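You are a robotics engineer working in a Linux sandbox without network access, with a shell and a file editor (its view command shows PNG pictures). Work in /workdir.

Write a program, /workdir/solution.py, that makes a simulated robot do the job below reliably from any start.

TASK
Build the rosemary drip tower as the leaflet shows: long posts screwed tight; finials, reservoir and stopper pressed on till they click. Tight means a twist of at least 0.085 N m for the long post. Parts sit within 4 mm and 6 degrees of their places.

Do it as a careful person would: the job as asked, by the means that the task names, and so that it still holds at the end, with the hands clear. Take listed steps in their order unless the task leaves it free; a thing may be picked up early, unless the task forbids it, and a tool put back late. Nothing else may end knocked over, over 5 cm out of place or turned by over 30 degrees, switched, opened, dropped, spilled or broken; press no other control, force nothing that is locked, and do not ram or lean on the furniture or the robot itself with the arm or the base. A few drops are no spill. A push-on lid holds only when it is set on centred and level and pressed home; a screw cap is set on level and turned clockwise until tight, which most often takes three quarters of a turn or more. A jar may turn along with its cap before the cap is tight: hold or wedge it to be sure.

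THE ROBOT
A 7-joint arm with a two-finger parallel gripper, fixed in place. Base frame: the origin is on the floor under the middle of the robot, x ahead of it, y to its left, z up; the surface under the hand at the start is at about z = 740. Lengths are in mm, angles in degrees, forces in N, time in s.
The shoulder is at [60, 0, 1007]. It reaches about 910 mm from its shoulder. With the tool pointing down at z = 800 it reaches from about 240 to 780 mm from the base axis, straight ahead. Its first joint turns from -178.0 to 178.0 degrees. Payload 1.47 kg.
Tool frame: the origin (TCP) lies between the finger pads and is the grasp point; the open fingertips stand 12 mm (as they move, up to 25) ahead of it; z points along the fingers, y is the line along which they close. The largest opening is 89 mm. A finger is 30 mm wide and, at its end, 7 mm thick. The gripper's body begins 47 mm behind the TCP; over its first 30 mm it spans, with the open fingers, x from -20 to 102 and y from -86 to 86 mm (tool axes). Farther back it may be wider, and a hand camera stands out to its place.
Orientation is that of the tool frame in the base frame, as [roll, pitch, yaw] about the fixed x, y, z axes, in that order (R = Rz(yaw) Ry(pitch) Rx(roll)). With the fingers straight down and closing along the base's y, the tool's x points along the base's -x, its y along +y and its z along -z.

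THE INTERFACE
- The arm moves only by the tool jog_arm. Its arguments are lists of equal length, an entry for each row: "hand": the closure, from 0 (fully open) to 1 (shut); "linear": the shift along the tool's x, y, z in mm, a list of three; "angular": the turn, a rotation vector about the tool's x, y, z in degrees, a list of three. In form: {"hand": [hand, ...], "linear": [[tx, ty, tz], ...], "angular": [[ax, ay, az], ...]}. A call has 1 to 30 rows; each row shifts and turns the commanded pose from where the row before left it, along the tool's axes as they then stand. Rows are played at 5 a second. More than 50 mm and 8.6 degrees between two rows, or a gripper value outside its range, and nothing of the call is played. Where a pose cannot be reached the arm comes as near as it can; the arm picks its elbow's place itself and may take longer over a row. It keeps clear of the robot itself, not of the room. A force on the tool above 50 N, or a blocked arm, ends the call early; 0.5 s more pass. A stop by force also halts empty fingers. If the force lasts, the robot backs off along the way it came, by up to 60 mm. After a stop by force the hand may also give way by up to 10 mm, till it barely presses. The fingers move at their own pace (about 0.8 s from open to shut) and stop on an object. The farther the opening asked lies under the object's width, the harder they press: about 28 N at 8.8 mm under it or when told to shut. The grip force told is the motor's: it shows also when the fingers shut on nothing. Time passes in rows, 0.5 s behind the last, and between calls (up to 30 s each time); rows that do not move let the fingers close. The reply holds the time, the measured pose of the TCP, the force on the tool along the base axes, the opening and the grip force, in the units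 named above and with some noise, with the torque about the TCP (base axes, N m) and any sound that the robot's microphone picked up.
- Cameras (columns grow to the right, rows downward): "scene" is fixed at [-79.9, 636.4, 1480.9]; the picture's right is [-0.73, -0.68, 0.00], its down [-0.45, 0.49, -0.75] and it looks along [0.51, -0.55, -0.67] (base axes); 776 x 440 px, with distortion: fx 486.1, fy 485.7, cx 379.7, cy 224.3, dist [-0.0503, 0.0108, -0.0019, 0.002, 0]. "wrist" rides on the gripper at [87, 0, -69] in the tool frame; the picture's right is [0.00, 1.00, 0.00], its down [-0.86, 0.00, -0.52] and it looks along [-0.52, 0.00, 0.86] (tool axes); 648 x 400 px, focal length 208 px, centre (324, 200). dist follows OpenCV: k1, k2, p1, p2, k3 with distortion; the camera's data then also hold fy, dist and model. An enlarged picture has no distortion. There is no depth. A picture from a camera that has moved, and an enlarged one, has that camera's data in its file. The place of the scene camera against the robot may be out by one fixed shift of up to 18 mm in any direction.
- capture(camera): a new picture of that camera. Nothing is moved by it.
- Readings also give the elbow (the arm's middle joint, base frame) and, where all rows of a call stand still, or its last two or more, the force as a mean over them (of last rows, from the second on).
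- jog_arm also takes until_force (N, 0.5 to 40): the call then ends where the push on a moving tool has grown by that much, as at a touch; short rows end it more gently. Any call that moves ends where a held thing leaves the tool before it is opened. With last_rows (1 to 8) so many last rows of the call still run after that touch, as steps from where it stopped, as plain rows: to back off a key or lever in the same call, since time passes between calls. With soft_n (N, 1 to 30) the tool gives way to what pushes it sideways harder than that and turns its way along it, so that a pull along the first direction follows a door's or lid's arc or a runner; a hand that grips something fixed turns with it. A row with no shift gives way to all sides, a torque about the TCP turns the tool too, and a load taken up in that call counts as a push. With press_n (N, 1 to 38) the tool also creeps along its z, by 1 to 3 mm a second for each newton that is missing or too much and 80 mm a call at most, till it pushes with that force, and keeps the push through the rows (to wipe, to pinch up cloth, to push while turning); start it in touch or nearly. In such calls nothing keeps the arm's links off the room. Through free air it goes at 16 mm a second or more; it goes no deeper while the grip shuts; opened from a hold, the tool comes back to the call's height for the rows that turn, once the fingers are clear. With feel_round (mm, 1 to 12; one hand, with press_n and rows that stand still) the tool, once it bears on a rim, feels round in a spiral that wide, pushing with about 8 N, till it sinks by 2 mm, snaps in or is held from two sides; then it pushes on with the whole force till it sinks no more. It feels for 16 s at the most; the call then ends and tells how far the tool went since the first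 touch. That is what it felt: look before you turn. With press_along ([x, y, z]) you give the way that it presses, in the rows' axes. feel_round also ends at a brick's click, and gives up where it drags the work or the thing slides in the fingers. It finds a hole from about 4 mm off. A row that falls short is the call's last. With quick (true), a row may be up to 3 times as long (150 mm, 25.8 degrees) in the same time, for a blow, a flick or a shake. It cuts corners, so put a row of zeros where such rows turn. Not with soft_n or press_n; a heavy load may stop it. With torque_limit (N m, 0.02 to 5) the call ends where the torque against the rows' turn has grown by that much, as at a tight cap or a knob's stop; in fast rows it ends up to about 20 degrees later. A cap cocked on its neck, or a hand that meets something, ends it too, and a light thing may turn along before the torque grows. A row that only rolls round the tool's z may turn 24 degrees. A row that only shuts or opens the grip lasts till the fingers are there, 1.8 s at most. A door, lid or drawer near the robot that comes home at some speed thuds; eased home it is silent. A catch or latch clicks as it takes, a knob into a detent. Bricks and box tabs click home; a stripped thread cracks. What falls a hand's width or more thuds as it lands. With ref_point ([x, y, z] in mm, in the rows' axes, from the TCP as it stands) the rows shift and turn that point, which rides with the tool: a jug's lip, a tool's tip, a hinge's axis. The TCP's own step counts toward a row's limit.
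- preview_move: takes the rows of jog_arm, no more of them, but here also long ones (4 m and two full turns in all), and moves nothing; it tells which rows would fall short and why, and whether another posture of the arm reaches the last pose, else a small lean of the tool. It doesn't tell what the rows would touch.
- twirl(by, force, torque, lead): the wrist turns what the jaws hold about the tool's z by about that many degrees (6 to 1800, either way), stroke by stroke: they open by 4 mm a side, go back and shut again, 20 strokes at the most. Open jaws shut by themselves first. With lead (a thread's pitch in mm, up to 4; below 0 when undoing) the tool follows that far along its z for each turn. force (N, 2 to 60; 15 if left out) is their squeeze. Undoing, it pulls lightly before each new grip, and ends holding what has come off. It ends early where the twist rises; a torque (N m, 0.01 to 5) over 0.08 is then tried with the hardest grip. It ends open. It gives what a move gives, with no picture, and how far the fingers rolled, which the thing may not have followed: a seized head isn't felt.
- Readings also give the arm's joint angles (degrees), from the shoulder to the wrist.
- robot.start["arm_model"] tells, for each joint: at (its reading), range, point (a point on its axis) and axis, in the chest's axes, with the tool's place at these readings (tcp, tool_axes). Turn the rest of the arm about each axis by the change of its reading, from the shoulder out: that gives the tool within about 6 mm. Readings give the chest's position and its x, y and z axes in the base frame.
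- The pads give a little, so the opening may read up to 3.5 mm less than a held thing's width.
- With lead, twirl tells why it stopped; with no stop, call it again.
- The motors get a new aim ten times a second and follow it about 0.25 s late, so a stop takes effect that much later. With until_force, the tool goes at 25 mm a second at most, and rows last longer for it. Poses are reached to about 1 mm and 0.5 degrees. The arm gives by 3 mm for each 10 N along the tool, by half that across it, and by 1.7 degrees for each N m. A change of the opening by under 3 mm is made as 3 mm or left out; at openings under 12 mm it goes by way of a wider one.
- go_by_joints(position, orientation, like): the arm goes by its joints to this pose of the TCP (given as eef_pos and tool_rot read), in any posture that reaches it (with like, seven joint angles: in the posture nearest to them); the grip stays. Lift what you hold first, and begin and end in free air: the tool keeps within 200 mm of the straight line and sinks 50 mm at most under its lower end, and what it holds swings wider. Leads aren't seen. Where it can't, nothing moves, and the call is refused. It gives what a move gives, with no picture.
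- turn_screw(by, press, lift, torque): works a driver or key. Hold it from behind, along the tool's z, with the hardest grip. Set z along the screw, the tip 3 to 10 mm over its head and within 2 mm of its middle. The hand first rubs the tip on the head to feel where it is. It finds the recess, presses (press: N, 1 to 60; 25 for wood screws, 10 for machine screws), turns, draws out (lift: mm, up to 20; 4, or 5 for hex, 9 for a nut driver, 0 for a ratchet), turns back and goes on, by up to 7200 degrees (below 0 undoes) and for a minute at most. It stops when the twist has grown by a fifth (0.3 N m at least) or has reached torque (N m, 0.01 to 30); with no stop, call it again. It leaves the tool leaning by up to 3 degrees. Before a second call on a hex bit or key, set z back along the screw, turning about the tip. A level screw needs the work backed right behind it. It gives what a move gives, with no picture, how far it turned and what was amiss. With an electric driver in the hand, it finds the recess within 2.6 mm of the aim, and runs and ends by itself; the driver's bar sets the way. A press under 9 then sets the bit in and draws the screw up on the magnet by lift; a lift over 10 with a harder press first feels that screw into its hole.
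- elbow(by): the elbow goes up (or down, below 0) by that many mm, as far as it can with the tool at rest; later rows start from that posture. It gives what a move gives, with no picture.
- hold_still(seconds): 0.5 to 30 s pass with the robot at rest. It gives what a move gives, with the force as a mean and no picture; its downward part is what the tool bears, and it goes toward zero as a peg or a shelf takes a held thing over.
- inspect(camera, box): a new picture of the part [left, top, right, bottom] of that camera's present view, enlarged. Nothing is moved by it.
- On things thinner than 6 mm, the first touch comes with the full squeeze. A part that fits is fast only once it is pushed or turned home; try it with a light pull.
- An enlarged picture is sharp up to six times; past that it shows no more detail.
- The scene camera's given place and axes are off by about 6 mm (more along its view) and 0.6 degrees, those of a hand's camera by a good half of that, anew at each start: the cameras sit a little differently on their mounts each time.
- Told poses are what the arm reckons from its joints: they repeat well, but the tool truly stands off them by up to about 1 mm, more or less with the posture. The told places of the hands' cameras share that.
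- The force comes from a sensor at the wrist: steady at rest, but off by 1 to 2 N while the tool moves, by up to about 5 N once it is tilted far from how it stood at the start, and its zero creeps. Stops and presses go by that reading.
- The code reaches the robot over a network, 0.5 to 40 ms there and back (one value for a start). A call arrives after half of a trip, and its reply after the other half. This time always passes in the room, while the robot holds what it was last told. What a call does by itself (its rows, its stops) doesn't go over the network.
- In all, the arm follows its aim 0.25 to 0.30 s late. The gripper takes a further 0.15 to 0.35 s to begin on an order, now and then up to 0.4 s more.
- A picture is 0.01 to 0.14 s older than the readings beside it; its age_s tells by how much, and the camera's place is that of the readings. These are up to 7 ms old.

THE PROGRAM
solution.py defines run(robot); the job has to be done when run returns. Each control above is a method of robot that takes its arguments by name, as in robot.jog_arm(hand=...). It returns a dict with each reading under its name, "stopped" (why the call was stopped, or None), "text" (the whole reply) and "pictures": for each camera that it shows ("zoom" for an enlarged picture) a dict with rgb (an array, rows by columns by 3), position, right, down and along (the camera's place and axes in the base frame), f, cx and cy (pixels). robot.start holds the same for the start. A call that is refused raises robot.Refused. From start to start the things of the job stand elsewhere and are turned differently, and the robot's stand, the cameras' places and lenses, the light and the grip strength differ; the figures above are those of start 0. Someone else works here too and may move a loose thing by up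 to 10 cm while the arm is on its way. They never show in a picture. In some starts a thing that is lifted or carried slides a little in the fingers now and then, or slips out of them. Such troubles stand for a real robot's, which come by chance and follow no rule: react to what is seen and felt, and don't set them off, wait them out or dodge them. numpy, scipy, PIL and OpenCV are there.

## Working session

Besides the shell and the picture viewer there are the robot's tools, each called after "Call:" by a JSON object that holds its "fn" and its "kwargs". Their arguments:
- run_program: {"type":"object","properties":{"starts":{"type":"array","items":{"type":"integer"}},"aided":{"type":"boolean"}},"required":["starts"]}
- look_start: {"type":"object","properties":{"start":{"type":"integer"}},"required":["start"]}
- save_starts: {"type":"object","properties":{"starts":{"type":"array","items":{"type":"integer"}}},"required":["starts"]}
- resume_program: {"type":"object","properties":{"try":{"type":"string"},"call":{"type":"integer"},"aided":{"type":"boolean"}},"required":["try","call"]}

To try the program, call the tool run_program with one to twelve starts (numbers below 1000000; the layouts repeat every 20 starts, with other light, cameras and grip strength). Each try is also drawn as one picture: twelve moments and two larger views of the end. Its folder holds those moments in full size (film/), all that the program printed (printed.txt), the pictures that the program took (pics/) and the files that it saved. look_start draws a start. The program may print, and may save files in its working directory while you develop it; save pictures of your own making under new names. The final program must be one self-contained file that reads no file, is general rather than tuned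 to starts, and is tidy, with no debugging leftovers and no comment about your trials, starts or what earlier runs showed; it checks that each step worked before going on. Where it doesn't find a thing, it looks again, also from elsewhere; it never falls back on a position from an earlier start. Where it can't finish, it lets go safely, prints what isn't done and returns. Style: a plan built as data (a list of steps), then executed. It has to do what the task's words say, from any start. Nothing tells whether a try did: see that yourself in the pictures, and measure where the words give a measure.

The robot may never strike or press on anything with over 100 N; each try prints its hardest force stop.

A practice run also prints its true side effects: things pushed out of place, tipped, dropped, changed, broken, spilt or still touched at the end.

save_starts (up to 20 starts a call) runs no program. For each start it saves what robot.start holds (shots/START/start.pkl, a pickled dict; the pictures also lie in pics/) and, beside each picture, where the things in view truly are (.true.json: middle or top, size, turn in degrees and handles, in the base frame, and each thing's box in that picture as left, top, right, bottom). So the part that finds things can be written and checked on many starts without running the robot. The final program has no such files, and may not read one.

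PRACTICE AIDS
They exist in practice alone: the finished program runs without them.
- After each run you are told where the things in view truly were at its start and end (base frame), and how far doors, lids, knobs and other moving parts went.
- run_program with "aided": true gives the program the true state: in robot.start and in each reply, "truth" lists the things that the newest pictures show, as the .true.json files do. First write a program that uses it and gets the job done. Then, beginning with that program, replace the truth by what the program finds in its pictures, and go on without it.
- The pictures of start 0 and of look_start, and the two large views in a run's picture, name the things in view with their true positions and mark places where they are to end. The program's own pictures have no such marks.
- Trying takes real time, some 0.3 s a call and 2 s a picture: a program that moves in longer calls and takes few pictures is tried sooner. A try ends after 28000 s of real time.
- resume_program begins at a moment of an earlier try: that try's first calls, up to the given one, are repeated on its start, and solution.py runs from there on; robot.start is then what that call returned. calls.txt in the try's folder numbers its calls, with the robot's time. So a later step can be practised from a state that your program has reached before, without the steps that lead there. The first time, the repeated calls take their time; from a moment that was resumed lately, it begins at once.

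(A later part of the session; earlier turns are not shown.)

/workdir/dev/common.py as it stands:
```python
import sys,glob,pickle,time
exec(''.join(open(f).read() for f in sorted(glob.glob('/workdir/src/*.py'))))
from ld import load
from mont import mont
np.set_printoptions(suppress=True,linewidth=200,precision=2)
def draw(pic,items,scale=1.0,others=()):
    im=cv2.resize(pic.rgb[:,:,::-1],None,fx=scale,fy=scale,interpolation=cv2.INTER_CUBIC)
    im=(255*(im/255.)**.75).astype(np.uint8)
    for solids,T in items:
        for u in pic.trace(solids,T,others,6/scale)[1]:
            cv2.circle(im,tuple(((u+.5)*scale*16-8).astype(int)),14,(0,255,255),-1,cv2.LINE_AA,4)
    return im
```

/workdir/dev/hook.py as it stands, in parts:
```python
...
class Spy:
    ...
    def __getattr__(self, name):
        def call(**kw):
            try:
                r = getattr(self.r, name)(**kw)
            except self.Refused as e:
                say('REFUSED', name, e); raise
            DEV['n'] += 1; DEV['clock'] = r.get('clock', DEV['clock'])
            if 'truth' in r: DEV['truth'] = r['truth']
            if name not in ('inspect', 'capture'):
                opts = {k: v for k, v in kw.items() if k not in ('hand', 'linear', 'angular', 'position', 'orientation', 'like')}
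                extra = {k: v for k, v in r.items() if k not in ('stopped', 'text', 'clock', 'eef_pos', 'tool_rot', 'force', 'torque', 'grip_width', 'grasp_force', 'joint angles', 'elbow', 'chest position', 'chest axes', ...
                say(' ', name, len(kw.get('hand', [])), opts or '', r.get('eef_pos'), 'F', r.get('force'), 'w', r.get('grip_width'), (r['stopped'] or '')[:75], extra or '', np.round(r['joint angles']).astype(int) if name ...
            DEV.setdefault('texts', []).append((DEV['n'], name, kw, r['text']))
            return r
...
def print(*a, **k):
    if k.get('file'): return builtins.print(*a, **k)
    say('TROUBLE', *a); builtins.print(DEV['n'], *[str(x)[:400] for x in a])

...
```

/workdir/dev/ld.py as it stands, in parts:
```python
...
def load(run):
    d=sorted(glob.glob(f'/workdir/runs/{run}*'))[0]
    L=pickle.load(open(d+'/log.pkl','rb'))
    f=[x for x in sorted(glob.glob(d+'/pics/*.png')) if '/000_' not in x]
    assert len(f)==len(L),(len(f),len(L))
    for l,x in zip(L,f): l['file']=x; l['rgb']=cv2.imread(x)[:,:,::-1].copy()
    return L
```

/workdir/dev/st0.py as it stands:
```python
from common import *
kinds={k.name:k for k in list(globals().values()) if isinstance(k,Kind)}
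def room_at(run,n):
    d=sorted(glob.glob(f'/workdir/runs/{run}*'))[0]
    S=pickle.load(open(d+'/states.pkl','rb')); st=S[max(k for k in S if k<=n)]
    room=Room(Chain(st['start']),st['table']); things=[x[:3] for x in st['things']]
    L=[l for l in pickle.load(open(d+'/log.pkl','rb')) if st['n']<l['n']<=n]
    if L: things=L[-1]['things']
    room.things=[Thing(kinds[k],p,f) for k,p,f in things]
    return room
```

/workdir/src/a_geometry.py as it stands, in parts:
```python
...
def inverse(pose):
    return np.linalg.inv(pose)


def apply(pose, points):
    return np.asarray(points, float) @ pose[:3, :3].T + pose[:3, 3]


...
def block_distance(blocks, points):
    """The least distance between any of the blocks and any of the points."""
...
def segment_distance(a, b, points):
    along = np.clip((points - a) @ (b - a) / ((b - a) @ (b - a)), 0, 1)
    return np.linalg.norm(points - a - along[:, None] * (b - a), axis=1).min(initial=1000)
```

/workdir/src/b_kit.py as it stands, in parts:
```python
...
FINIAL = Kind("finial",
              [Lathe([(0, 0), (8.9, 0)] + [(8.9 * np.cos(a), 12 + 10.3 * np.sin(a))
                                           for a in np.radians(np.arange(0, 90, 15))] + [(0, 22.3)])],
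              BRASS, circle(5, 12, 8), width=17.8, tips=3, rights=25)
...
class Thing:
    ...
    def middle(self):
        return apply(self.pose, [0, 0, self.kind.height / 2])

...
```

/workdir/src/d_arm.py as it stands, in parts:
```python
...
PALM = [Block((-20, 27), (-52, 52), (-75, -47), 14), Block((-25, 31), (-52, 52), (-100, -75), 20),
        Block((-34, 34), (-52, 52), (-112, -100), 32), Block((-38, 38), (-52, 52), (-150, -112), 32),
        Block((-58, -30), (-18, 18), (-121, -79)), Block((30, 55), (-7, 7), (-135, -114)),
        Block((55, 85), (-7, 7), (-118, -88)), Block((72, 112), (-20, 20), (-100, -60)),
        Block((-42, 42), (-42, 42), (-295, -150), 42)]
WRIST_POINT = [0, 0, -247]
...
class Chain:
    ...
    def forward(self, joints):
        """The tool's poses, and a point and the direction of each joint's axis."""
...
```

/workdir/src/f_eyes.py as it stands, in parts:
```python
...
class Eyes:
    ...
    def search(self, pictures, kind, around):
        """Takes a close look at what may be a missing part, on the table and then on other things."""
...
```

```bash
cd /workdir/dev; python3 brief.py 026_start18 360 | cut -c1-900; grep -h "50 N\|force on the tool is" ../runs/026_start18/dev.txt | cut -c1-200
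```

```text
# 026_start18
364 short post 3: s0.2 T.90 locate_seated.83
503 upper shelf: c0.3/0 P.09 !368 upper shelf: the ring shelf isn't where it was! !378 SEARCH ring shelf [795.  30. 745.] 3! !382 EXAMINE True 0.93 ring shelf [848.  83. 745.] tilt 0 dir 0 ->  [847.  83. 745.] tilt 0 dir 0 TRUE off 1.1 tilt 0! c3.2/17 P.93 H.42 fit_turn.43 T.88 s21.5 s21.6 s21.5 s21.7 s21.6 s21.8 s21.8 s21.9 s21.8 s21.6 s21.8 s21.7 !467 upper shelf: the ring shelf doesn't go in! H.43 fit_turn.44 H.43 fit_turn.42 s21.9 c0.2/0 P.91 H.88 fit_turn.88 T.83 s-0.2 T.79 locate_seated.90
539 finial 1: c1.6/0 P.82 H.49 T.85 s2.3 T.84 locate_seated.80 locate_seated.78 s0.9 snap20 T.86 locate_seated.72
576 finial 2: c1.6/0 P.81 H.36 T.90 s2.0 T.89 locate_seated.92 locate_seated.87 s0.6 snap26 T.86 locate_seated.91
614 finial 3: c2.8/10 P.64 H.59 T.85 s2.5 T.82 locate_seated.92 locate_seated.92 s0.8 snap27 T.75 locate_seated.88
633 drip valve: c0.0/0 P.90 H.86 T.75 s-0.4 T.78 locate_seated.91
688 reservoir: c15.3/75 P.83 H.70 H.76 s19.9 c0.0/0 P.84 H.83 !663 LOAD [-1.5  0.  -0.  -0.  -0.1  0. ]! T.61 s1.6 T.69 locate_seated.93 locate_seated.93 s1.6 snap21 T.68 locate_seated.91
725 stopper: c0.0/0 P.86 H.24 T.78 s1.8 T.73 locate_seated.91 locate_seated.91 s-0.6 snap26 T.77 locate_seated.89
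.. 
[231  610.2    51]   jog_arm 29 {'until_force': 6.0} [315.2, 268.7, 910.3] F [0.3, -0.3, -0.6] w 48.4 stopped in row 28: the force on the tool passed its limit at 50 N (the read {'stops so far': '1, t
[232  611.1    51]   jog_arm 1  [315.3, 268.7, 910.7] F [0.1, -0.2, -0.7] w 48.4  {'stops so far': '1, the hardest at 50 N'} 
[233  612.3    51]   jog_arm 1  [315.4, 268.8, 910.7] F [0.2, -0.1, 0.3] w 56.8  {'stops so far': '1, the hardest at 50 N'} 
[234  613.9    51]   jog_arm 5  [315.0, 268.4, 980.6] F [0.2, -0.4, 0.1] w 56.8  {'stops so far': '1, the hardest at 50 N'} 
[236  615.8    51]   jog_arm 1  [315.1, 268.5, 980.5] F [0.3, -0.5, 0.3] w 62.8  {'stops so far': '1, the hardest at 50 N'} 
[237  617.5    51]   go_by_joints 0  [462.7, 312.1, 871.5] F [0.6, -0.3, 0.5] w 62.8  {'stops so far': '1, the hardest at 50 N'} [ 38  14   0 116   0  50  -7]
[238  618.4    51]   go_by_joints 0  [462.7, 312.3, 841.0] F [0.5, -0.5, 0.5] w 62.8  {'stops so far': '1, the hardest at 50 N'} [ 37  17   0 118   0  46  -7]
[240  619.6    51]   jog_arm 1  [462.0, 312.0, 826.7] F [0.4, -0.4, 0.3] w 62.8  {'stops so far': '1, the hardest at 50 N'} 
[241  621.1    51]   jog_arm 4 {'until_force': 8} [462.5, 312.0, 806.8] F [0.4, -0.3, 0.4] w 62.8  {'stops so far': '1, the hardest at 50 N'} 
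[242  623.0    52]   jog_arm 1  [462.5, 312.1, 806.9] F [0.3, -0.5, 0.5] w 48.8  {'stops so far': '1, the hardest at 50 N'} 
[243  624.2    52]   jog_arm 3  [461.6, 311.4, 841.3] F [0.2, -0.5, -0.1] w 48.8  {'stops so far': '1, the hardest at 50 N'} 
[244  625.7    52]   go_by_joints 0  [461.6, 311.5, 971.5] F [0.3, -0.4, -0.3] w 48.8  {'stops so far': '1, the hardest at 50 N'} [ 36   7   2 108   0  65  -7]
[245  627.2    52]   go_by_joints 0  [316.6, 268.3, 993.1] F [0.4, -0.2, -0.2] w 48.8  {'stops so far': '1, the hardest at 50 N'} [ 45 -20   2 132   0  68  -6]
[248  629.4    52]   jog_arm 1  [316.6, 269.4, 990.0] F [0.5, -0.3, -0.2] w 48.8  {'stops so far': '1, the hardest at 50 N'} 
[249  630.8    52]   jog_arm 4 {'until_force': 6.0} [316.5, 269.4, 975.0] F [0.2, -0.3, 0.0] w 48.8  {'stops so far': '1, the hardest at 50 N'} 
[250  632.7    52]   jog_arm 30 {'until_force': 6.0} [316.0, 268.9, 966.8] F [0.2, -0.8, 0.8] w 48.8 stopped in row 7: the force on the tool changed by as much as was asked; th {'stops so far': '1, th
[251  634.0    52]   jog_arm 3  [316.6, 270.0, 963.1] F [-1.3, -1.3, 1.2] w 48.8  {'stops so far': '1, the hardest at 50 N'} 
[252  634.8    52]   jog_arm 1  [316.6, 269.9, 963.1] F [-0.3, -0.8, 0.1] w 48.8  {'stops so far': '1, the hardest at 50 N'} 
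[253  637.7    52]   jog_arm 23 {'until_force': 6.0} [317.0, 270.2, 948.2] F [0.3, -0.5, -0.6] w 48.8 stopped in row 12: the force on the tool changed by as much as was asked; t {'stops so far': '1, t
[254  638.9    52]   jog_arm 3  [316.9, 269.7, 948.7] F [1.2, -0.3, 4.8] w 48.8  {'stops so far': '1, the hardest at 50 N'} 
[255  639.9    52]   jog_arm 2  [316.5, 270.0, 946.8] F [0.9, 0.2, 5.7] w 48.8  {'stops so far': '1, the hardest at 50 N'} 
[256  640.9    52]   jog_arm 2  [316.4, 269.4, 945.1] F [1.4, 1.1, 5.0] w 48.8  {'stops so far': '1, the hardest at 50 N'} 
[257  641.9    52]   jog_arm 2  [316.5, 269.3, 942.9] F [0.4, -0.6, 6.1] w 48.8  {'stops so far': '1, the hardest at 50 N'} 
[258  642.9    52]   jog_arm 2  [316.3, 269.5, 941.6] F [-0.1, -0.4, 6.4] w 48.8  {'stops so far': '1, the hardest at 50 N'} 
[259  643.9    52]   jog_arm 2  [316.1, 269.5, 938.9] F [-1.8, -2.2, 6.5] w 48.8  {'stops so far': '1, the hardest at 50 N'} 
[260  644.9    53]   jog_arm 2  [316.2, 269.2, 937.4] F [-1.4, -3.0, 6.9] w 48.8  {'stops so far': '1, the hardest at 50 N'} 
[261  646.0    53]   jog_arm 2  [316.5, 269.3, 935.9] F [-1.2, -2.4, 6.8] w 48.8  {'stops so far': '1, the hardest at 50 N'} 
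[262  647.0    53]   jog_arm 2  [316.1, 269.2, 933.8] F [-1.6, -1.4, 6.1] w 48.8  {'stops so far': '1, the hardest at 50 N'} 
[263  648.0    53]   jog_arm 2  [316.3, 269.3, 930.8] F [-1.2, -3.5, 5.7] w 48.8  {'stops so far': '1, the hardest at 50 N'} 
[264  649.0    53]   jog_arm 2  [316.1, 269.9, 929.4] F [-2.3, -4.2, 6.8] w 48.8  {'stops so far': '1, the hardest at 50 N'} 
[265  650.0    53]   jog_arm 2  [316.8, 269.2, 930.0] F [-0.9, -0.9, -0.5] w 48.8  {'stops so far': '1, the hardest at 50 N'} 
[266  651.2    53]   jog_arm 1  [316.8, 269.3, 930.8] F [0.3, -0.3, 0.4] w 56.8  {'stops so far': '1, the hardest at 50 N'} 
[267  653.0    53]   jog_arm 5  [317.0, 269.7, 995.3] F [0.4, -0.2, -0.1] w 56.8  {'stops so far': '1, the hardest at 50 N'} 
[269  654.8    53]   jog_arm 1  [316.9, 269.7, 994.6] F [0.5, -0.3, 0.1] w 46.8  {'stops so far': '1, the hardest at 50 N'} 
[270  657.1    53]   go_by_joints 0  [468.3, 98.7, 848.9] F [0.6, -0.3, 0.5] w 46.8  {'stops so far': '1, the hardest at 50 N'} [ 16   1  -3 137   0  42  -1]
[272  659.1    53]   jog_arm 1  [467.8, 97.8, 834.6] F [0.4, -0.3, 0.3] w 46.8  {'stops so far': '1, the hardest at 50 N'} 
[273  660.5    53]   jog_arm 4 {'until_force': 8} [468.2, 97.8, 815.6] F [0.6, -0.2, 0.1] w 46.8  {'stops so far': '1, the hardest at 50 N'} 
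[274  662.3    53]   jog_arm 1  [468.2, 97.7, 815.7] F [0.4, -0.3, 0.4] w 32.8  {'stops so far': '1, the hardest at 50 N'} 
[275  663.5    53]   jog_arm 3  [468.0, 97.8, 849.4] F [0.6, -0.2, -0.1] w 32.8  {'stops so far': '1, the hardest at 50 N'} 
[276  665.0    53]   go_by_joints 0  [468.0, 97.8, 980.9] F [0.6, -0.3, -0.1] w 32.8  {'stops so far': '1, the hardest at 50 N'} [ 16 -10  -2 125   0  65  -1]
[277  667.3    53]   go_by_joints 0  [317.7, 267.2, 1011.4] F [0.4, -0.1, 0.0] w 32.8  {'stops so far': '1, the hardest at 50 N'} [ 44 -21   1 130   0  70  -6]
[280  670.2    54]   jog_arm 1  [317.9, 268.2, 1008.3] F [0.7, -0.2, 0.2] w 32.8  {'stops so far': '1, the hardest at 50 N'} 
[281  671.6    54]   jog_arm 4 {'until_force': 6.0} [317.6, 268.5, 993.4] F [0.6, -0.2, -0.1] w 32.8  {'stops so far': '1, the hardest at 50 N'} 
[282  678.3    54]   jog_arm 30 {'until_force': 6.0} [317.3, 269.6, 941.5] F [0.2, -0.3, 0.1] w 32.8 stopped in row 30: the force on the tool changed by as much as was asked; t {'stops so far': '1, th
[283  679.1    54]   jog_arm 1  [317.3, 269.6, 941.5] F [0.5, -0.1, 0.1] w 32.8  {'stops so far': '1, the hardest at 50 N'} 
[284  680.4    54]   jog_arm 1  [317.4, 268.7, 941.6] F [0.5, -0.1, 0.1] w 41.6  {'stops so far': '1, the hardest at 50 N'} 
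[285  682.0    54]   jog_arm 5  [317.0, 268.9, 1012.3] F [0.6, -0.3, 0.1] w 41.6  {'stops so far': '1, the hardest at 50 N'} 
[287  684.0    54]   jog_arm 1  [317.1, 268.9, 1012.0] F [0.5, -0.6, -0.1] w 61.6  {'stops so far': '1, the hardest at 50 N'} 
[288  685.6    54]   go_by_joints 0  [400.1, 381.3, 845.8] F [0.4, -0.4, 0.3] w 61.6  {'stops so far': '1, the hardest at 50 N'} [ 47  17   1 117  -1  46   4]
[289  686.5    54]   go_by_joints 0  [399.2, 381.4, 806.5] F [0.4, -0.1, 0.2] w 61.6  {'stops so far': '1, the hardest at 50 N'} [ 47  21   1 119  -1  41   4]
[291  687.7    54]   jog_arm 1  [399.7, 380.8, 791.8] F [0.8, -0.1, 0.0] w 61.6  {'stops so far': '1, the hardest at 50 N'} 
[292  689.3    54]   jog_arm 5 {'until_force': 8} [399.7, 381.1, 767.8] F [0.5, -0.3, 0.5] w 61.6  {'stops so far': '1, the hardest at 50 N'} 
[293  691.1    54]   jog_arm 1  [399.6, 381.1, 767.8] F [0.7, -0.4, 0.4] w 46.8  {'stops so far': '1, the hardest at 50 N'} 
[294  692.3    54]   jog_arm 3  [399.8, 380.8, 806.2] F [0.5, -0.1, -0.1] w 46.8  {'stops so far': '1, the hardest at 50 N'} 
[295  693.7    55]   go_by_joints 0  [399.7, 380.8, 932.5] F [0.4, -0.4, -0.4] w 46.8  {'stops so far': '1, the hardest at 50 N'} [ 46  10   3 111  -1  59   4]
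[296  695.2    55]   go_by_joints 0  [316.2, 267.3, 980.9] F [0.7, -0.4, -0.3] w 46.8  {'stops so far': '1, the hardest at 50 N'} [ 44 -20   2 134   1  65  -6]
[299  697.3    55]   jog_arm 1  [317.6, 268.9, 977.8] F [0.2, -0.4, -0.2] w 46.8  {'stops so far': '1, the hardest at 50 N'} 
[300  698.9    55]   jog_arm 5 {'until_force': 6.0} [317.2, 269.0, 954.8] F [0.6, -0.5, 0.0] w 46.8  {'stops so far': '1, the hardest at 50 N'} 
[301  703.4    55]   jog_arm 20 {'until_force': 6.0} [317.7, 269.2, 941.7] F [0.6, -0.5, 0.3] w 46.8 stopped in row 20: the force on the tool changed by as much as was asked; t {'stops so far': '1, th
[302  704.2    55]   jog_arm 1  [317.7, 269.3, 941.7] F [0.5, -0.2, 0.2] w 46.8  {'stops so far': '1, the hardest at 50 N'} 
[303  705.4    55]   jog_arm 1  [317.7, 269.3, 941.8] F [0.6, -0.2, 0.0] w 55.5  {'stops so far': '1, the hardest at 50 N'} 
[304  706.6    55]   jog_arm 3  [317.5, 269.1, 981.0] F [0.5, -0.1, -0.1] w 55.5  {'stops so far': '1, the hardest at 50 N'} 
[306  708.7    56]   jog_arm 1  [317.5, 269.2, 980.7] F [0.6, -0.1, 0.1] w 29.6  {'stops so far': '1, the hardest at 50 N'} 
[307  710.5    56]   go_by_joints 0  [301.7, 522.4, 886.3] F [0.0, -0.2, -0.1] w 29.6  {'stops so far': '1, the hardest at 50 N'} [ 64  24   2  98   0  58 -10]
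[309  711.7    56]   jog_arm 1  [302.7, 522.0, 873.1] F [0.7, -0.1, 0.1] w 29.6  {'stops so far': '1, the hardest at 50 N'} 
[310  714.7    56]   jog_arm 12 {'until_force': 8} [302.6, 521.5, 813.3] F [0.6, -0.2, 0.3] w 29.6  {'stops so far': '1, the hardest at 50 N'} 
[311  716.1    56]   jog_arm 1  [302.6, 521.6, 813.5] F [-0.1, -0.4, 0.4] w 15.9  {'stops so far': '1, the hardest at 50 N'} 
[312  717.7    56]   jog_arm 5  [302.8, 521.7, 888.3] F [0.4, -0.3, -0.6] w 15.9  {'stops so far': '1, the hardest at 50 N'} 
[313  718.7    56]   go_by_joints 0  [302.9, 521.6, 917.6] F [0.5, -0.3, -0.6] w 15.9  {'stops so far': '1, the hardest at 50 N'} [63 23  3 95 -1 62 -9]
[314  720.9    56]   go_by_joints 0  [347.8, 310.7, 1020.4] F [0.5, -0.3, -0.5] w 15.9  {'stops so far': '1, the hardest at 50 N'} [ 46 -10   1 119   0  71  -5]
[317  723.8    56]   jog_arm 1  [348.0, 309.8, 1016.9] F [0.4, -0.2, -0.3] w 15.9  {'stops so far': '1, the hardest at 50 N'} 
[318  726.6    56]   jog_arm 11 {'until_force': 6.0} [347.7, 309.8, 962.6] F [0.3, -0.6, -0.2] w 15.9  {'stops so far': '1, the hardest at 50 N'} 
[319  731.2    56]   jog_arm 25 {'until_force': 6.0} [347.9, 309.5, 945.6] F [-0.5, -0.7, 0.1] w 15.9 stopped in row 20: the force on the tool changed by as much as was asked; t {'stops so far': '1, t
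[320  732.0    56]   jog_arm 1  [347.9, 309.5, 945.6] F [0.0, -0.7, 0.4] w 15.9  {'stops so far': '1, the hardest at 50 N'} 
[321  733.2    56]   jog_arm 1  [348.0, 309.8, 945.9] F [0.6, -0.5, 0.1] w 23.6  {'stops so far': '1, the hardest at 50 N'} 
[322  735.0    56]   jog_arm 6  [347.9, 309.9, 1021.1] F [0.5, -0.4, -0.3] w 23.6  {'stops so far': '1, the hardest at 50 N'} 
[324  736.9    57]   jog_arm 1  [348.0, 309.9, 1020.6] F [0.5, -0.3, -0.3] w 29.6  {'stops so far': '1, the hardest at 50 N'} 
[325  739.4    57]   go_by_joints 0  [264.0, 560.1, 887.5] F [0.1, -0.8, -0.1] w 29.6  {'stops so far': '1, the hardest at 50 N'} [68 28  2 92 -1 59 -4]
[327  741.4    57]   jog_arm 1  [263.8, 560.2, 872.2] F [0.4, -0.2, 0.3] w 29.6  {'stops so far': '1, the hardest at 50 N'} 
[328  744.4    57]   jog_arm 12 {'until_force': 8} [263.7, 560.3, 813.0] F [0.6, 0.0, 0.2] w 29.6  {'stops so far': '1, the hardest at 50 N'} 
[329  745.6    57]   jog_arm 1  [263.8, 560.0, 814.2] F [0.3, -0.3, 0.1] w 15.9  {'stops so far': '1, the hardest at 50 N'} 
[330  747.2    57]   jog_arm 5  [263.5, 560.4, 887.8] F [0.4, 0.1, -0.6] w 15.9  {'stops so far': '1, the hardest at 50 N'} 
[331  748.2    57]   go_by_joints 0  [263.7, 559.6, 917.7] F [0.6, -0.2, 0.0] w 15.9  {'stops so far': '1, the hardest at 50 N'} [67 26  4 90 -2 64 -4]
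[332  750.2    57]   go_by_joints 0  [261.7, 274.7, 1021.2] F [0.2, -0.3, -0.5] w 15.9  {'stops so far': '1, the hardest at 50 N'} [ 52 -27   1 134   0  73   2]
[335  752.3    58]   jog_arm 1  [261.9, 275.9, 1017.8] F [0.4, -0.3, -0.3] w 15.9  {'stops so far': '1, the hardest at 50 N'} 
[336  755.1    58]   jog_arm 11 {'until_force': 6.0} [262.2, 276.4, 963.8] F [-0.1, -0.4, -0.2] w 15.9  {'stops so far': '1, the hardest at 50 N'} 
[337  760.1    58]   jog_arm 25 {'until_force': 6.0} [261.6, 275.2, 946.0] F [0.0, -0.7, 0.4] w 15.9 stopped in row 22: the force on the tool changed by as much as was asked; t {'stops so far': '1, th
[338  760.9    58]   jog_arm 1  [261.6, 275.3, 946.0] F [-0.2, -0.6, 0.1] w 15.9  {'stops so far': '1, the hardest at 50 N'} 
[339  762.1    58]   jog_arm 1  [261.8, 276.3, 946.4] F [0.3, -0.2, 0.1] w 23.6  {'stops so far': '1, the hardest at 50 N'} 
[340  763.9    58]   jog_arm 6  [262.4, 275.4, 1021.8] F [0.1, -0.5, -0.2] w 23.6  {'stops so far': '1, the hardest at 50 N'} 
[342  765.8    58]   jog_arm 1  [262.3, 275.4, 1021.4] F [0.0, -0.3, -0.4] w 29.6  {'stops so far': '1, the hardest at 50 N'} 
[343  768.0    58]   go_by_joints 0  [223.6, 599.4, 887.4] F [0.3, 0.1, 0.1] w 29.6  {'stops so far': '1, the hardest at 50 N'} [73 33  2 84 -1 62  0]
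[345  769.3    58]   jog_arm 1  [224.0, 598.4, 873.3] F [0.2, -0.5, 0.1] w 29.6  {'stops so far': '1, the hardest at 50 N'} 
[346  772.3    58]   jog_arm 12 {'until_force': 8} [224.6, 598.6, 814.0] F [0.2, -0.3, 0.3] w 29.6  {'stops so far': '1, the hardest at 50 N'} 
[347  773.7    58]   jog_arm 1  [224.6, 598.6, 814.0] F [0.3, -0.2, -0.1] w 15.9  {'stops so far': '1, the hardest at 50 N'} 
[348  775.3    58]   jog_arm 5  [224.3, 598.5, 887.0] F [0.3, -0.2, -0.4] w 15.9  {'stops so far': '1, the hardest at 50 N'} 
[349  777.3    59]   go_by_joints 0  [224.3, 598.3, 1036.9] F [0.5, -0.2, -0.6] w 15.9  {'stops so far': '1, the hardest at 50 N'} [72 32  4 62 -2 86  1]
[350  779.4    59]   go_by_joints 0  [336.2, 215.8, 1036.8] F [0.2, -0.2, -0.4] w 15.9  {'stops so far': '1, the hardest at 50 N'} [ 37 -25   1 130   0  75 -44]
[351  780.3    59]   go_by_joints 0  [336.3, 217.0, 1020.9] F [0.2, -0.6, -0.4] w 15.9  {'stops so far': '1, the hardest at 50 N'} [ 37 -25   1 132   0  73 -44]
< truncated lines 110-329 >
...the tool changed by as much as was asked; t {'stops so far': '1, t
[606 1144.9    82]   jog_arm 3  [335.5, 216.9, 1005.3] F [0.0, -0.1, 7.2] w 0.0  {'stops so far': '1, the hardest at 50 N'} 
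[607 1146.1    82]   jog_arm 3  [335.5, 217.3, 1005.2] F [-0.3, -0.8, 11.7] w 0.0  {'stops so far': '1, the hardest at 50 N'} 
[608 1147.3    82]   jog_arm 3  [335.9, 217.8, 1005.1] F [-0.2, -0.9, 17.8] w 0.0  {'stops so far': '1, the hardest at 50 N'} 
[609 1148.5    82]   jog_arm 3  [335.6, 217.3, 1005.0] F [-0.3, -0.9, 21.8] w 0.0  {'stops so far': '1, the hardest at 50 N'} 
[610 1149.7    82]   jog_arm 3  [336.0, 217.2, 1003.9] F [-0.6, -1.4, 26.9] w 0.0  {'heard': 'snap', 'stops so far': '1, the hardest at 50 N'} 
[611 1151.5    82]   jog_arm 6  [335.8, 216.9, 1004.1] F [0.2, -0.6, 2.6] w 0.0  {'stops so far': '1, the hardest at 50 N'} 
[612 1152.8    82]   jog_arm 3  [335.4, 216.7, 1036.0] F [0.0, -0.6, -0.2] w 0.0  {'stops so far': '1, the hardest at 50 N'} 
[613 1154.6    82]   jog_arm 1  [335.4, 216.7, 1036.0] F [0.0, -0.4, -0.2] w 49.6  {'stops so far': '1, the hardest at 50 N'} 
[615 1156.8    83]   jog_arm 1  [335.4, 216.7, 1036.0] F [0.1, -0.4, -0.1] w 40.4  {'stops so far': '1, the hardest at 50 N'} 
[616 1159.0    83]   go_by_joints 0  [435.7, 171.7, 983.1] F [0.1, -0.2, 0.1] w 40.4  {'stops so far': '1, the hardest at 50 N'} [ 24 -11   1 126   0  65  -6]
[617 1161.2    83]   go_by_joints 0  [436.1, 171.2, 833.1] F [0.0, -0.2, 0.2] w 40.4  {'stops so far': '1, the hardest at 50 N'} [ 23   2   1 139   0  39  -5]
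[619 1162.4    83]   jog_arm 1  [435.6, 171.8, 817.7] F [0.3, -0.5, 0.0] w 40.4  {'stops so far': '1, the hardest at 50 N'} 
[620 1164.4    83]   jog_arm 7 {'until_force': 8} [435.8, 171.4, 783.4] F [0.2, -0.5, 0.1] w 40.4  {'stops so far': '1, the hardest at 50 N'} 
[621 1165.6    83]   jog_arm 1  [435.7, 171.4, 783.5] F [0.2, -0.6, 0.4] w 24.0  {'stops so far': '1, the hardest at 50 N'} 
[622 1167.0    83]   jog_arm 4  [435.0, 171.4, 833.3] F [0.3, -0.1, -0.9] w 24.0  {'stops so far': '1, the hardest at 50 N'} 
[623 1169.1    84]   go_by_joints 0  [435.1, 171.3, 1029.2] F [0.4, -0.3, -0.9] w 24.0  {'stops so far': '1, the hardest at 50 N'} [ 22 -13   2 120   0  73  -6]
[624 1170.5    84]   go_by_joints 0  [316.1, 267.0, 1046.0] F [0.3, -0.5, -1.1] w 24.0  {'stops so far': '1, the hardest at 50 N'} [ 46 -21   0 125   0  76  -4]
[627 1172.8    85]   jog_arm 1  [316.5, 268.0, 1042.4] F [0.4, -0.4, -0.8] w 24.0  {'stops so far': '1, the hardest at 50 N'} 
[628 1175.0    85]   jog_arm 8 {'until_force': 6.0} [316.3, 268.1, 1006.2] F [0.3, -0.1, -0.6] w 24.0  {'stops so far': '1, the hardest at 50 N'} 
[629 1179.7    85]   jog_arm 22 {'until_force': 6.0} [316.7, 268.4, 990.2] F [-0.4, -0.9, 0.1] w 24.0 stopped in row 21: the force on the tool changed by as much as was asked; t {'stops so far': '1, t
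[630 1180.5    85]   jog_arm 1  [316.7, 268.4, 990.2] F [-0.2, -0.6, -0.1] w 24.0  {'stops so far': '1, the hardest at 50 N'} 
[631 1181.8    85]   jog_arm 1  [316.7, 268.4, 990.2] F [0.2, -0.5, -0.2] w 34.8  {'stops so far': '1, the hardest at 50 N'} 
[632 1183.2    85]   jog_arm 4  [316.3, 267.9, 1045.4] F [0.3, -0.5, -0.1] w 34.8  {'stops so far': '1, the hardest at 50 N'} 
[634 1186.0    86]   jog_arm 1  [316.4, 268.0, 1045.2] F [0.2, -0.6, 0.1] w 70.0  {'stops so far': '1, the hardest at 50 N'} 
[635 1188.2    86]   go_by_joints 0  [488.2, 434.9, 877.4] F [0.1, -0.5, 0.0] w 70.0  {'stops so far': '1, the hardest at 50 N'} [44 47  1 62  2 86 10]
[636 1189.1    86]   go_by_joints 0  [488.2, 435.2, 847.4] F [0.1, -0.1, 0.4] w 70.0  {'stops so far': '1, the hardest at 50 N'} [44 48  1 64  2 82 10]
[638 1190.3    86]   jog_arm 1  [487.7, 434.8, 832.9] F [0.4, -0.6, 0.2] w 70.0  {'stops so far': '1, the hardest at 50 N'} 
[639 1193.2    86]   jog_arm 11 {'until_force': 8} [487.8, 434.6, 777.0] F [0.2, -0.6, 0.0] w 70.0  {'stops so far': '1, the hardest at 50 N'} 
[640 1194.9    86]   jog_arm 1  [487.7, 434.7, 777.2] F [0.3, 0.0, 0.3] w 55.5  {'stops so far': '1, the hardest at 50 N'} 
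[641 1196.5    86]   jog_arm 5  [488.2, 434.7, 846.3] F [0.4, -0.2, -1.4] w 55.5  {'stops so far': '1, the hardest at 50 N'} 
[643 1200.5    88]   go_by_joints 0  [467.0, 413.3, 955.2] F [0.7, -0.2, -1.1] w 55.5  {'stops so far': '1, the hardest at 50 N'} [43 37  2 66  2 92 11]
[644 1205.2    88]   go_by_joints 0  [529.3, 216.1, 956.1] F [0.8, 0.2, -0.8] w 55.5  {'stops so far': '1, the hardest at 50 N'} [ 18  16   1 155 -12 -66   2]
[645 1206.4    88]   go_by_joints 0  [529.1, 216.3, 862.3] F [0.4, 0.2, -0.7] w 55.5  {'stops so far': '1, the hardest at 50 N'} [ 18  39   2 148 -10 -81  -2]
[647 1208.2    88]   jog_arm 1  [529.1, 216.3, 859.4] F [0.7, 0.3, -1.2] w 55.5  {'stops so far': '1, the hardest at 50 N'} 
[648 1211.4    88]   jog_arm 13 {'until_force': 6.0} [529.5, 216.4, 797.9] F [0.1, -0.1, -0.8] w 55.5  {'stops so far': '1, the hardest at 50 N'} 
[649 1214.4    88]   jog_arm 30 {'until_force': 6.0} [529.5, 216.8, 788.7] F [0.1, 0.3, 0.6] w 55.5 stopped in row 12: the force on the tool changed by as much as was asked; t {'stops so far': '1, the
[650 1215.6    88]   jog_arm 1  [529.5, 216.8, 788.7] F [0.2, 0.3, 0.2] w 64.8  {'stops so far': '1, the hardest at 50 N'} 
[651 1217.2    88]   jog_arm 5  [529.7, 216.5, 862.7] F [0.4, 0.3, 0.2] w 64.8  {'stops so far': '1, the hardest at 50 N'} 
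[652 1218.6    88]   jog_arm 1  [529.6, 216.5, 862.5] F [0.1, 0.4, 0.3] w 70.8  {'stops so far': '1, the hardest at 50 N'} 
[653 1219.9    89]   go_by_joints 0  [529.7, 216.3, 893.1] F [0.1, 0.0, 0.5] w 70.8  {'stops so far': '1, the hardest at 50 N'} [ 17  32   2 151 -11 -77  -1]
[654 1223.2    89]   go_by_joints 0  [537.3, 219.4, 893.1] F [0.5, -0.4, 0.1] w 70.8  {'the wrist leant on something, up to 8 N': '', 'heard': 'pop, pop', 'stops so far': '1, the hardest at 50 N'} [ 2
[655 1224.1    89]   go_by_joints 0  [537.1, 220.0, 864.2] F [0.3, -0.5, 0.0] w 70.8  {'stops so far': '1, the hardest at 50 N'} [ 24  17   1 113   0  50  -5]
[657 1225.4    89]   jog_arm 1  [538.6, 221.5, 849.1] F [0.5, -0.1, 0.1] w 70.8  {'stops so far': '1, the hardest at 50 N'} 
[658 1228.2    89]   jog_arm 11 {'until_force': 8} [538.4, 221.7, 795.0] F [0.5, -0.3, 0.1] w 70.8  {'stops so far': '1, the hardest at 50 N'} 
[659 1230.0    89]   jog_arm 1  [538.2, 221.7, 794.8] F [0.5, -0.3, -0.1] w 56.0  {'stops so far': '1, the hardest at 50 N'} 
[660 1231.6    89]   jog_arm 5  [538.7, 221.5, 863.9] F [0.4, -0.5, -1.3] w 56.0  {'stops so far': '1, the hardest at 50 N'} 
[661 1232.6    89]   go_by_joints 0  [538.7, 221.9, 894.0] F [0.3, -0.4, -1.4] w 56.0  {'stops so far': '1, the hardest at 50 N'} [ 23  15   2 110  -1  55  -5]
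[662 1234.2    89]   go_by_joints 0  [316.4, 268.8, 1101.9] F [0.4, -0.2, -1.3] w 56.0  {'stops so far': '1, the hardest at 50 N'} [ 45 -20   1 115   0  85  -6]
[665 1236.4    90]   jog_arm 1  [316.8, 268.7, 1099.5] F [0.2, 0.1, -0.9] w 56.0  {'stops so far': '1, the hardest at 50 N'} 
[666 1239.2    90]   jog_arm 11 {'until_force': 6.0} [316.5, 269.3, 1047.9] F [0.5, -0.3, -1.2] w 56.0  {'stops so far': '1, the hardest at 50 N'} 
[667 1243.5    90]   jog_arm 22 {'until_force': 6.0} [316.6, 269.4, 1034.6] F [-0.2, -0.9, 0.2] w 56.0 stopped in row 18: the force on the tool changed by as much as was asked; t {'stops so far': '1, 
[668 1244.7    90]   jog_arm 3  [316.2, 269.6, 1034.5] F [-1.1, -1.2, 5.4] w 56.0  {'stops so far': '1, the hardest at 50 N'} 
[669 1245.7    90]   jog_arm 2  [316.1, 268.9, 1034.4] F [-1.0, -0.9, 8.9] w 56.0  {'stops so far': '1, the hardest at 50 N'} 
[670 1246.7    90]   jog_arm 2  [316.5, 268.9, 1034.3] F [-1.4, -0.7, 10.1] w 56.0  {'stops so far': '1, the hardest at 50 N'} 
[671 1247.7    90]   jog_arm 2  [316.7, 269.1, 1034.3] F [-2.5, -1.5, 13.1] w 56.0  {'stops so far': '1, the hardest at 50 N'} 
[672 1248.9    90]   jog_arm 3  [316.4, 269.2, 1034.5] F [-0.5, -0.6, 0.6] w 56.0  {'stops so far': '1, the hardest at 50 N'} 
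[673 1250.1    90]   jog_arm 1  [316.4, 269.2, 1034.5] F [0.7, -0.3, -0.1] w 64.0  {'stops so far': '1, the hardest at 50 N'} 
[674 1251.7    90]   jog_arm 5  [316.3, 269.1, 1103.6] F [0.3, -0.1, 0.2] w 64.0  {'stops so far': '1, the hardest at 50 N'} 
[676 1254.0    91]   go_by_joints 0  [316.2, 268.2, 1105.8] F [0.5, 0.0, -0.5] w 64.0  {'stops so far': '1, the hardest at 50 N'} [ 43 -20   3 114   1  86   0]
[677 1255.6    91]   jog_arm 1  [316.2, 268.2, 1105.7] F [0.3, -0.2, -0.4] w 15.6  {'stops so far': '1, the hardest at 50 N'} 
[678 1256.4    91]   jog_arm 1  [316.1, 268.3, 1092.1] F [0.1, -0.3, -0.1] w 15.6  {'stops so far': '1, the hardest at 50 N'} 
[679 1257.4    91]   jog_arm 2 {'until_force': 6.0} [316.2, 268.1, 1086.6] F [0.3, -0.2, 0.1] w 15.6  {'stops so far': '1, the hardest at 50 N'} 
[680 1260.5    91]   jog_arm 14 {'until_force': 6.0} [316.6, 268.7, 1080.9] F [0.3, -0.3, 0.3] w 15.6 stopped in row 13: the force on the tool changed by as much as was asked; t {'stops so far': '1, t
[681 1261.7    91]   jog_arm 3  [316.7, 267.6, 1080.4] F [-0.2, 0.5, 6.6] w 15.6  {'stops so far': '1, the hardest at 50 N'} 
[682 1263.0    91]   jog_arm 3  [316.9, 268.0, 1080.4] F [-1.2, 0.0, 11.0] w 15.6  {'stops so far': '1, the hardest at 50 N'} 
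[683 1264.2    91]   jog_arm 3  [316.6, 268.6, 1080.3] F [0.0, -0.8, 15.9] w 15.6  {'stops so far': '1, the hardest at 50 N'} 
[684 1265.4    91]   jog_arm 3  [316.6, 268.2, 1079.5] F [-1.3, -0.9, 20.8] w 15.9  {'heard': 'snap', 'stops so far': '1, the hardest at 50 N'} 
[685 1267.0    91]   jog_arm 5  [316.5, 268.2, 1079.6] F [0.1, -0.1, 0.7] w 15.6  {'stops so far': '1, the hardest at 50 N'} 
[686 1268.2    91]   jog_arm 3  [316.3, 268.1, 1109.5] F [0.5, -0.1, 0.0] w 15.6  {'stops so far': '1, the hardest at 50 N'} 
[687 1269.6    91]   jog_arm 1  [316.3, 268.2, 1109.6] F [0.2, -0.2, -0.1] w 49.6  {'stops so far': '1, the hardest at 50 N'} 
[689 1271.6    91]   jog_arm 1  [316.3, 268.2, 1109.6] F [0.5, -0.5, 0.0] w 42.4  {'stops so far': '1, the hardest at 50 N'} 
[690 1274.4    92]   go_by_joints 0  [616.3, 67.6, 930.0] F [0.3, -0.2, -0.2] w 42.4  {'stops so far': '1, the hardest at 50 N'} [ 7 19  0 99  0 62  7]
[691 1276.3    92]   go_by_joints 0  [617.2, 66.2, 819.2] F [0.6, -0.3, -0.3] w 42.4  {'stops so far': '1, the hardest at 50 N'} [  7  28   0 105   0  47   6]
[693 1277.7    92]   jog_arm 1  [616.9, 65.1, 803.7] F [0.4, -0.1, -0.1] w 42.4  {'stops so far': '1, the hardest at 50 N'} 
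[694 1279.3    92]   jog_arm 5 {'until_force': 8} [616.7, 65.1, 778.7] F [0.3, -0.1, -0.2] w 42.4  {'stops so far': '1, the hardest at 50 N'} 
[695 1281.1    92]   jog_arm 1  [616.7, 65.1, 778.9] F [0.3, -0.1, 0.1] w 28.8  {'stops so far': '1, the hardest at 50 N'} 
[696 1282.3    92]   jog_arm 3  [617.0, 65.1, 818.7] F [0.4, -0.5, -0.3] w 28.8  {'stops so far': '1, the hardest at 50 N'} 
[697 1283.7    92]   go_by_joints 0  [617.4, 65.0, 904.2] F [0.2, -0.3, -0.3] w 28.8  {'stops so far': '1, the hardest at 50 N'} [  7  21   0 100   0  59   6]
[698 1285.2    92]   go_by_joints 0  [316.8, 267.1, 1122.0] F [0.3, -0.3, -0.2] w 28.8  {'stops so far': '1, the hardest at 50 N'} [ 46 -19   0 111   0  89  -6]
[701 1287.4    93]   jog_arm 1  [316.4, 269.6, 1118.9] F [-0.2, -0.1, -0.3] w 28.8  {'stops so far': '1, the hardest at 50 N'} 
[702 1289.0    93]   jog_arm 5 {'until_force': 6.0} [316.5, 269.0, 1097.7] F [0.4, -0.2, -0.1] w 28.8  {'stops so far': '1, the hardest at 50 N'} 
[703 1293.5    93]   jog_arm 22 {'until_force': 6.0} [316.4, 269.1, 1083.2] F [0.1, -0.4, 0.5] w 28.8 stopped in row 19: the force on the tool changed by as much as was asked; t {'stops so far': '1, t
[704 1294.7    93]   jog_arm 3  [316.5, 269.2, 1083.1] F [-1.0, -1.2, 6.6] w 28.8  {'stops so far': '1, the hardest at 50 N'} 
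[705 1295.7    93]   jog_arm 2  [316.6, 269.0, 1083.1] F [-0.5, 0.1, 7.4] w 28.8  {'stops so far': '1, the hardest at 50 N'} 
[706 1296.7    93]   jog_arm 2  [316.4, 269.1, 1083.0] F [-0.1, -0.7, 10.8] w 28.8  {'stops so far': '1, the hardest at 50 N'} 
[707 1297.7    93]   jog_arm 2  [316.7, 269.6, 1083.0] F [-1.7, -2.3, 12.9] w 28.8  {'stops so far': '1, the hardest at 50 N'} 
[708 1298.9    93]   jog_arm 3  [316.4, 269.2, 1083.2] F [-0.4, -0.8, 0.6] w 28.8  {'stops so far': '1, the hardest at 50 N'} 
[709 1300.1    93]   jog_arm 1  [316.4, 269.2, 1083.2] F [0.1, -0.3, 0.0] w 37.6  {'stops so far': '1, the hardest at 50 N'} 
[710 1301.3    93]   jog_arm 3  [316.3, 269.0, 1123.1] F [0.3, -0.2, -0.3] w 37.6  {'stops so far': '1, the hardest at 50 N'} 
[712 1303.7    94]   go_by_joints 0  [317.5, 268.5, 1121.5] F [0.4, -0.2, -0.2] w 37.6  {'stops so far': '1, the hardest at 50 N'} [ 44 -20   2 111   1  88   1]
[713 1305.1    94]   jog_arm 1  [317.3, 268.3, 1121.7] F [0.1, -0.2, 0.0] w 0.0  {'stops so far': '1, the hardest at 50 N'} 
[714 1306.0    94]   jog_arm 1  [317.6, 268.7, 1109.0] F [0.0, -0.1, 0.0] w 0.0  {'stops so far': '1, the hardest at 50 N'} 
[715 1307.0    94]   jog_arm 2 {'until_force': 6.0} [317.2, 268.1, 1102.5] F [0.1, 0.1, 0.2] w 0.0  {'stops so far': '1, the hardest at 50 N'} 
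[716 1310.4    94]   jog_arm 14 {'until_force': 6.0} [317.4, 268.3, 1093.9] F [0.1, -0.5, 0.5] w 0.0 stopped in row 14: the force on the tool changed by as much as was asked; t {'stops so far': '1, th
[717 1311.6    94]   jog_arm 3  [317.3, 268.4, 1093.8] F [0.0, -1.0, 6.7] w 0.0  {'stops so far': '1, the hardest at 50 N'} 
[718 1312.8    94]   jog_arm 3  [316.9, 268.6, 1093.7] F [0.8, -1.7, 10.7] w 0.0  {'stops so far': '1, the hardest at 50 N'} 
[719 1314.0    94]   jog_arm 3  [316.9, 268.5, 1093.6] F [-0.2, -1.7, 16.6] w 0.0  {'stops so far': '1, the hardest at 50 N'} 
[720 1315.3    94]   jog_arm 3  [317.3, 268.6, 1093.4] F [-0.5, -2.1, 21.6] w 0.0  {'stops so far': '1, the hardest at 50 N'} 
[721 1316.5    94]   jog_arm 3  [316.9, 268.6, 1092.6] F [0.0, -1.3, 25.7] w 0.0  {'heard': 'snap', 'stops so far': '1, the hardest at 50 N'} 
[722 1318.3    94]   jog_arm 6  [317.0, 268.5, 1092.9] F [0.0, -0.4, 0.7] w 0.0  {'stops so far': '1, the hardest at 50 N'} 
[723 1319.5    94]   jog_arm 3  [316.9, 268.1, 1126.1] F [0.3, -0.3, -0.3] w 0.0  {'stops so far': '1, the hardest at 50 N'} 
[724 1321.1    94]   jog_arm 1  [316.8, 268.1, 1125.9] F [0.1, -0.4, -0.2] w 50.4  {'stops so far': '1, the hardest at 50 N'} 
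[726 1322.7    94]   jog_arm 2  [316.8, 268.1, 1125.9] F [0.1, -0.4, -0.5] w 50.4  {'stops so far': '1, the hardest at 50 N'} 
[727 1324.1    94]   jog_arm 2 {'until_force': 25} [316.6, 267.8, 1145.8] F [0.4, -0.5, -0.5] w 50.4  {'stops so far': '1, the hardest at 50 N'} 
[728 1325.1    94]   go_by_joints 0  [316.6, 267.5, 1176.2] F [0.4, -0.5, -0.1] w 50.4  {'stops so far': '1, the hardest at 50 N'} [ 46 -17   0 100   0  97   1]
[729 1326.5    94]   jog_arm 1  [316.6, 267.5, 1176.2] F [0.5, -0.3, -0.1] w 88.4  {'stops so far': '1, the hardest at 50 N'} 
```

```bash
cd /workdir/dev; sed -i "s/'pictures', 'truth', 'mean force')/'pictures', 'truth', 'mean force', 'stops so far')/" hook.py; cat > ev.py <<'E'
# ev.py RUNS : unusual reply lines
import pickle,re,glob,sys,collections
C=collections.defaultdict(list)
for r in sys.argv[1:]:
  for f in sorted(glob.glob(f'/workdir/runs/{r}*/texts.pkl')):
    for n,name,kw,text in pickle.load(open(f,'rb')) or []:
        for l in text.split('\n'):
            if name in('inspect','capture') or re.match(r'clock|eef_pos|tool_rot|force|torque|grip_w|grasp_f|joint|elbow|chest|mean f|stops so|heard: snap$|stopped in row \d+: the force on the tool changed|rolled|truth|stopped.*twist',l): continue
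            C[re.sub(r'-?\d+(\.\d+)?','#',l)[:70]].append(f.split('/')[-2][1:].replace('_start','/')+':%d'%n)
for k,v in C.items(): print(len(v),k,' '.join(v[:5]))
E
python3 ev.py 024 025 026 | head -30; cat > t25.py <<'E'
from st0 import *
import re
room=room_at('026_start18',653)
T={n:(name,kw,text) for n,name,kw,text in pickle.load(open('/workdir/runs/026_start18/texts.pkl','rb'))}
print(T[231][2].split('\n')[-2:])
J=lambda n:np.array(eval(re.search(r'joint angles: (\[.*?\])',T[n][2])[1]))
print(J(653),J(654)); fin=[t for t in room.things if t.kind is FINIAL]
for pose,links,axes in zip(*room.chain.forward(np.linspace(J(653),J(654),6))):
    w=apply(pose,WRIST_POINT); P=np.vstack([t.points for t in room.things if t.fitted])
    print(links[3].round(),links[4].round(),links[5].round(),links[6].round(),w.round(),'%.0f %.0f %.0f'%(segment_distance(links[3],links[5],P),segment_distance(links[5],w,P),block_distance(PALM,apply(inverse(pose),P))))
print([t.middle.round() for t in fin],axes[5])
E
python3 t25.py
```

```text
77 fingers rolled: # 24/0:61 24/0:62 24/0:78 24/0:79 24/0:95
77 strokes: # 24/0:61 24/0:62 24/0:78 24/0:79 24/0:95
7 stopped: the held thing left the tool; the commanded pose is now the m 24/1:217 24/2:160 24/7:52 26/15:340 26/15:513
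4 stopped in row #: the held thing left the tool; the commanded pose is  24/1:224 24/1:225 24/9:53 26/12:53
21 heard: thud 24/1:230 24/2:160 24/7:52 25/10:57 25/10:91
2 stopped in row #: the arm was blocked (arm near the robot's body); the 25/11:173 25/11:178
2 out of reach, approached as far as the arm can: row # (row #: the arm  26/11:562 26/11:564
1 stopped in row #: the force on the tool passed its limit at # N (the r 26/18:231
1 the wrist leant on something, up to # N 26/18:654
1 heard: pop, pop 26/18:654
['stops so far: 1, the hardest at 50 N', 'stopped in row 28: the force on the tool passed its limit at 50 N (the readings are from after the stop); the commanded pose is now the measured one']
[ 17.4  31.7   2.1 150.8 -10.6 -77.3  -1.4] [ 23.7  14.9   1.  110.7  -0.3  54.4  -4.9]
[ 249.   61. 1229.] [306.  88. 883.] [306.  88. 883.] [405. 143. 932.] [323.  96. 956.] 112 104 25
[ 235.   61. 1240.] [355. 111. 914.] [355. 111. 914.] [461. 169. 931.] [387. 129. 979.] 96 89 25
[ 220.   60. 1250.] [397. 133. 956.] [397. 133. 956.] [506. 189. 941.] [ 444.  159. 1010.] 89 89 25
[ 206.   58. 1260.] [ 432.  154. 1009.] [ 432.  154. 1009.] [535. 203. 963.] [ 490.  184. 1047.] 107 107 25
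[ 190.   55. 1269.] [ 456.  172. 1071.] [ 456.  172. 1071.] [546. 213. 997.] [ 522.  204. 1091.] 152 152 25
[ 175.   51. 1277.] [ 469.  187. 1140.] [ 469.  187. 1140.] [ 538.  219. 1043.] [ 538.  219. 1141.] 206 208 25
[array([349., 309., 969.]), array([262., 275., 969.]), array([336., 217., 969.])] [-0.42  0.91  0.  ]
```

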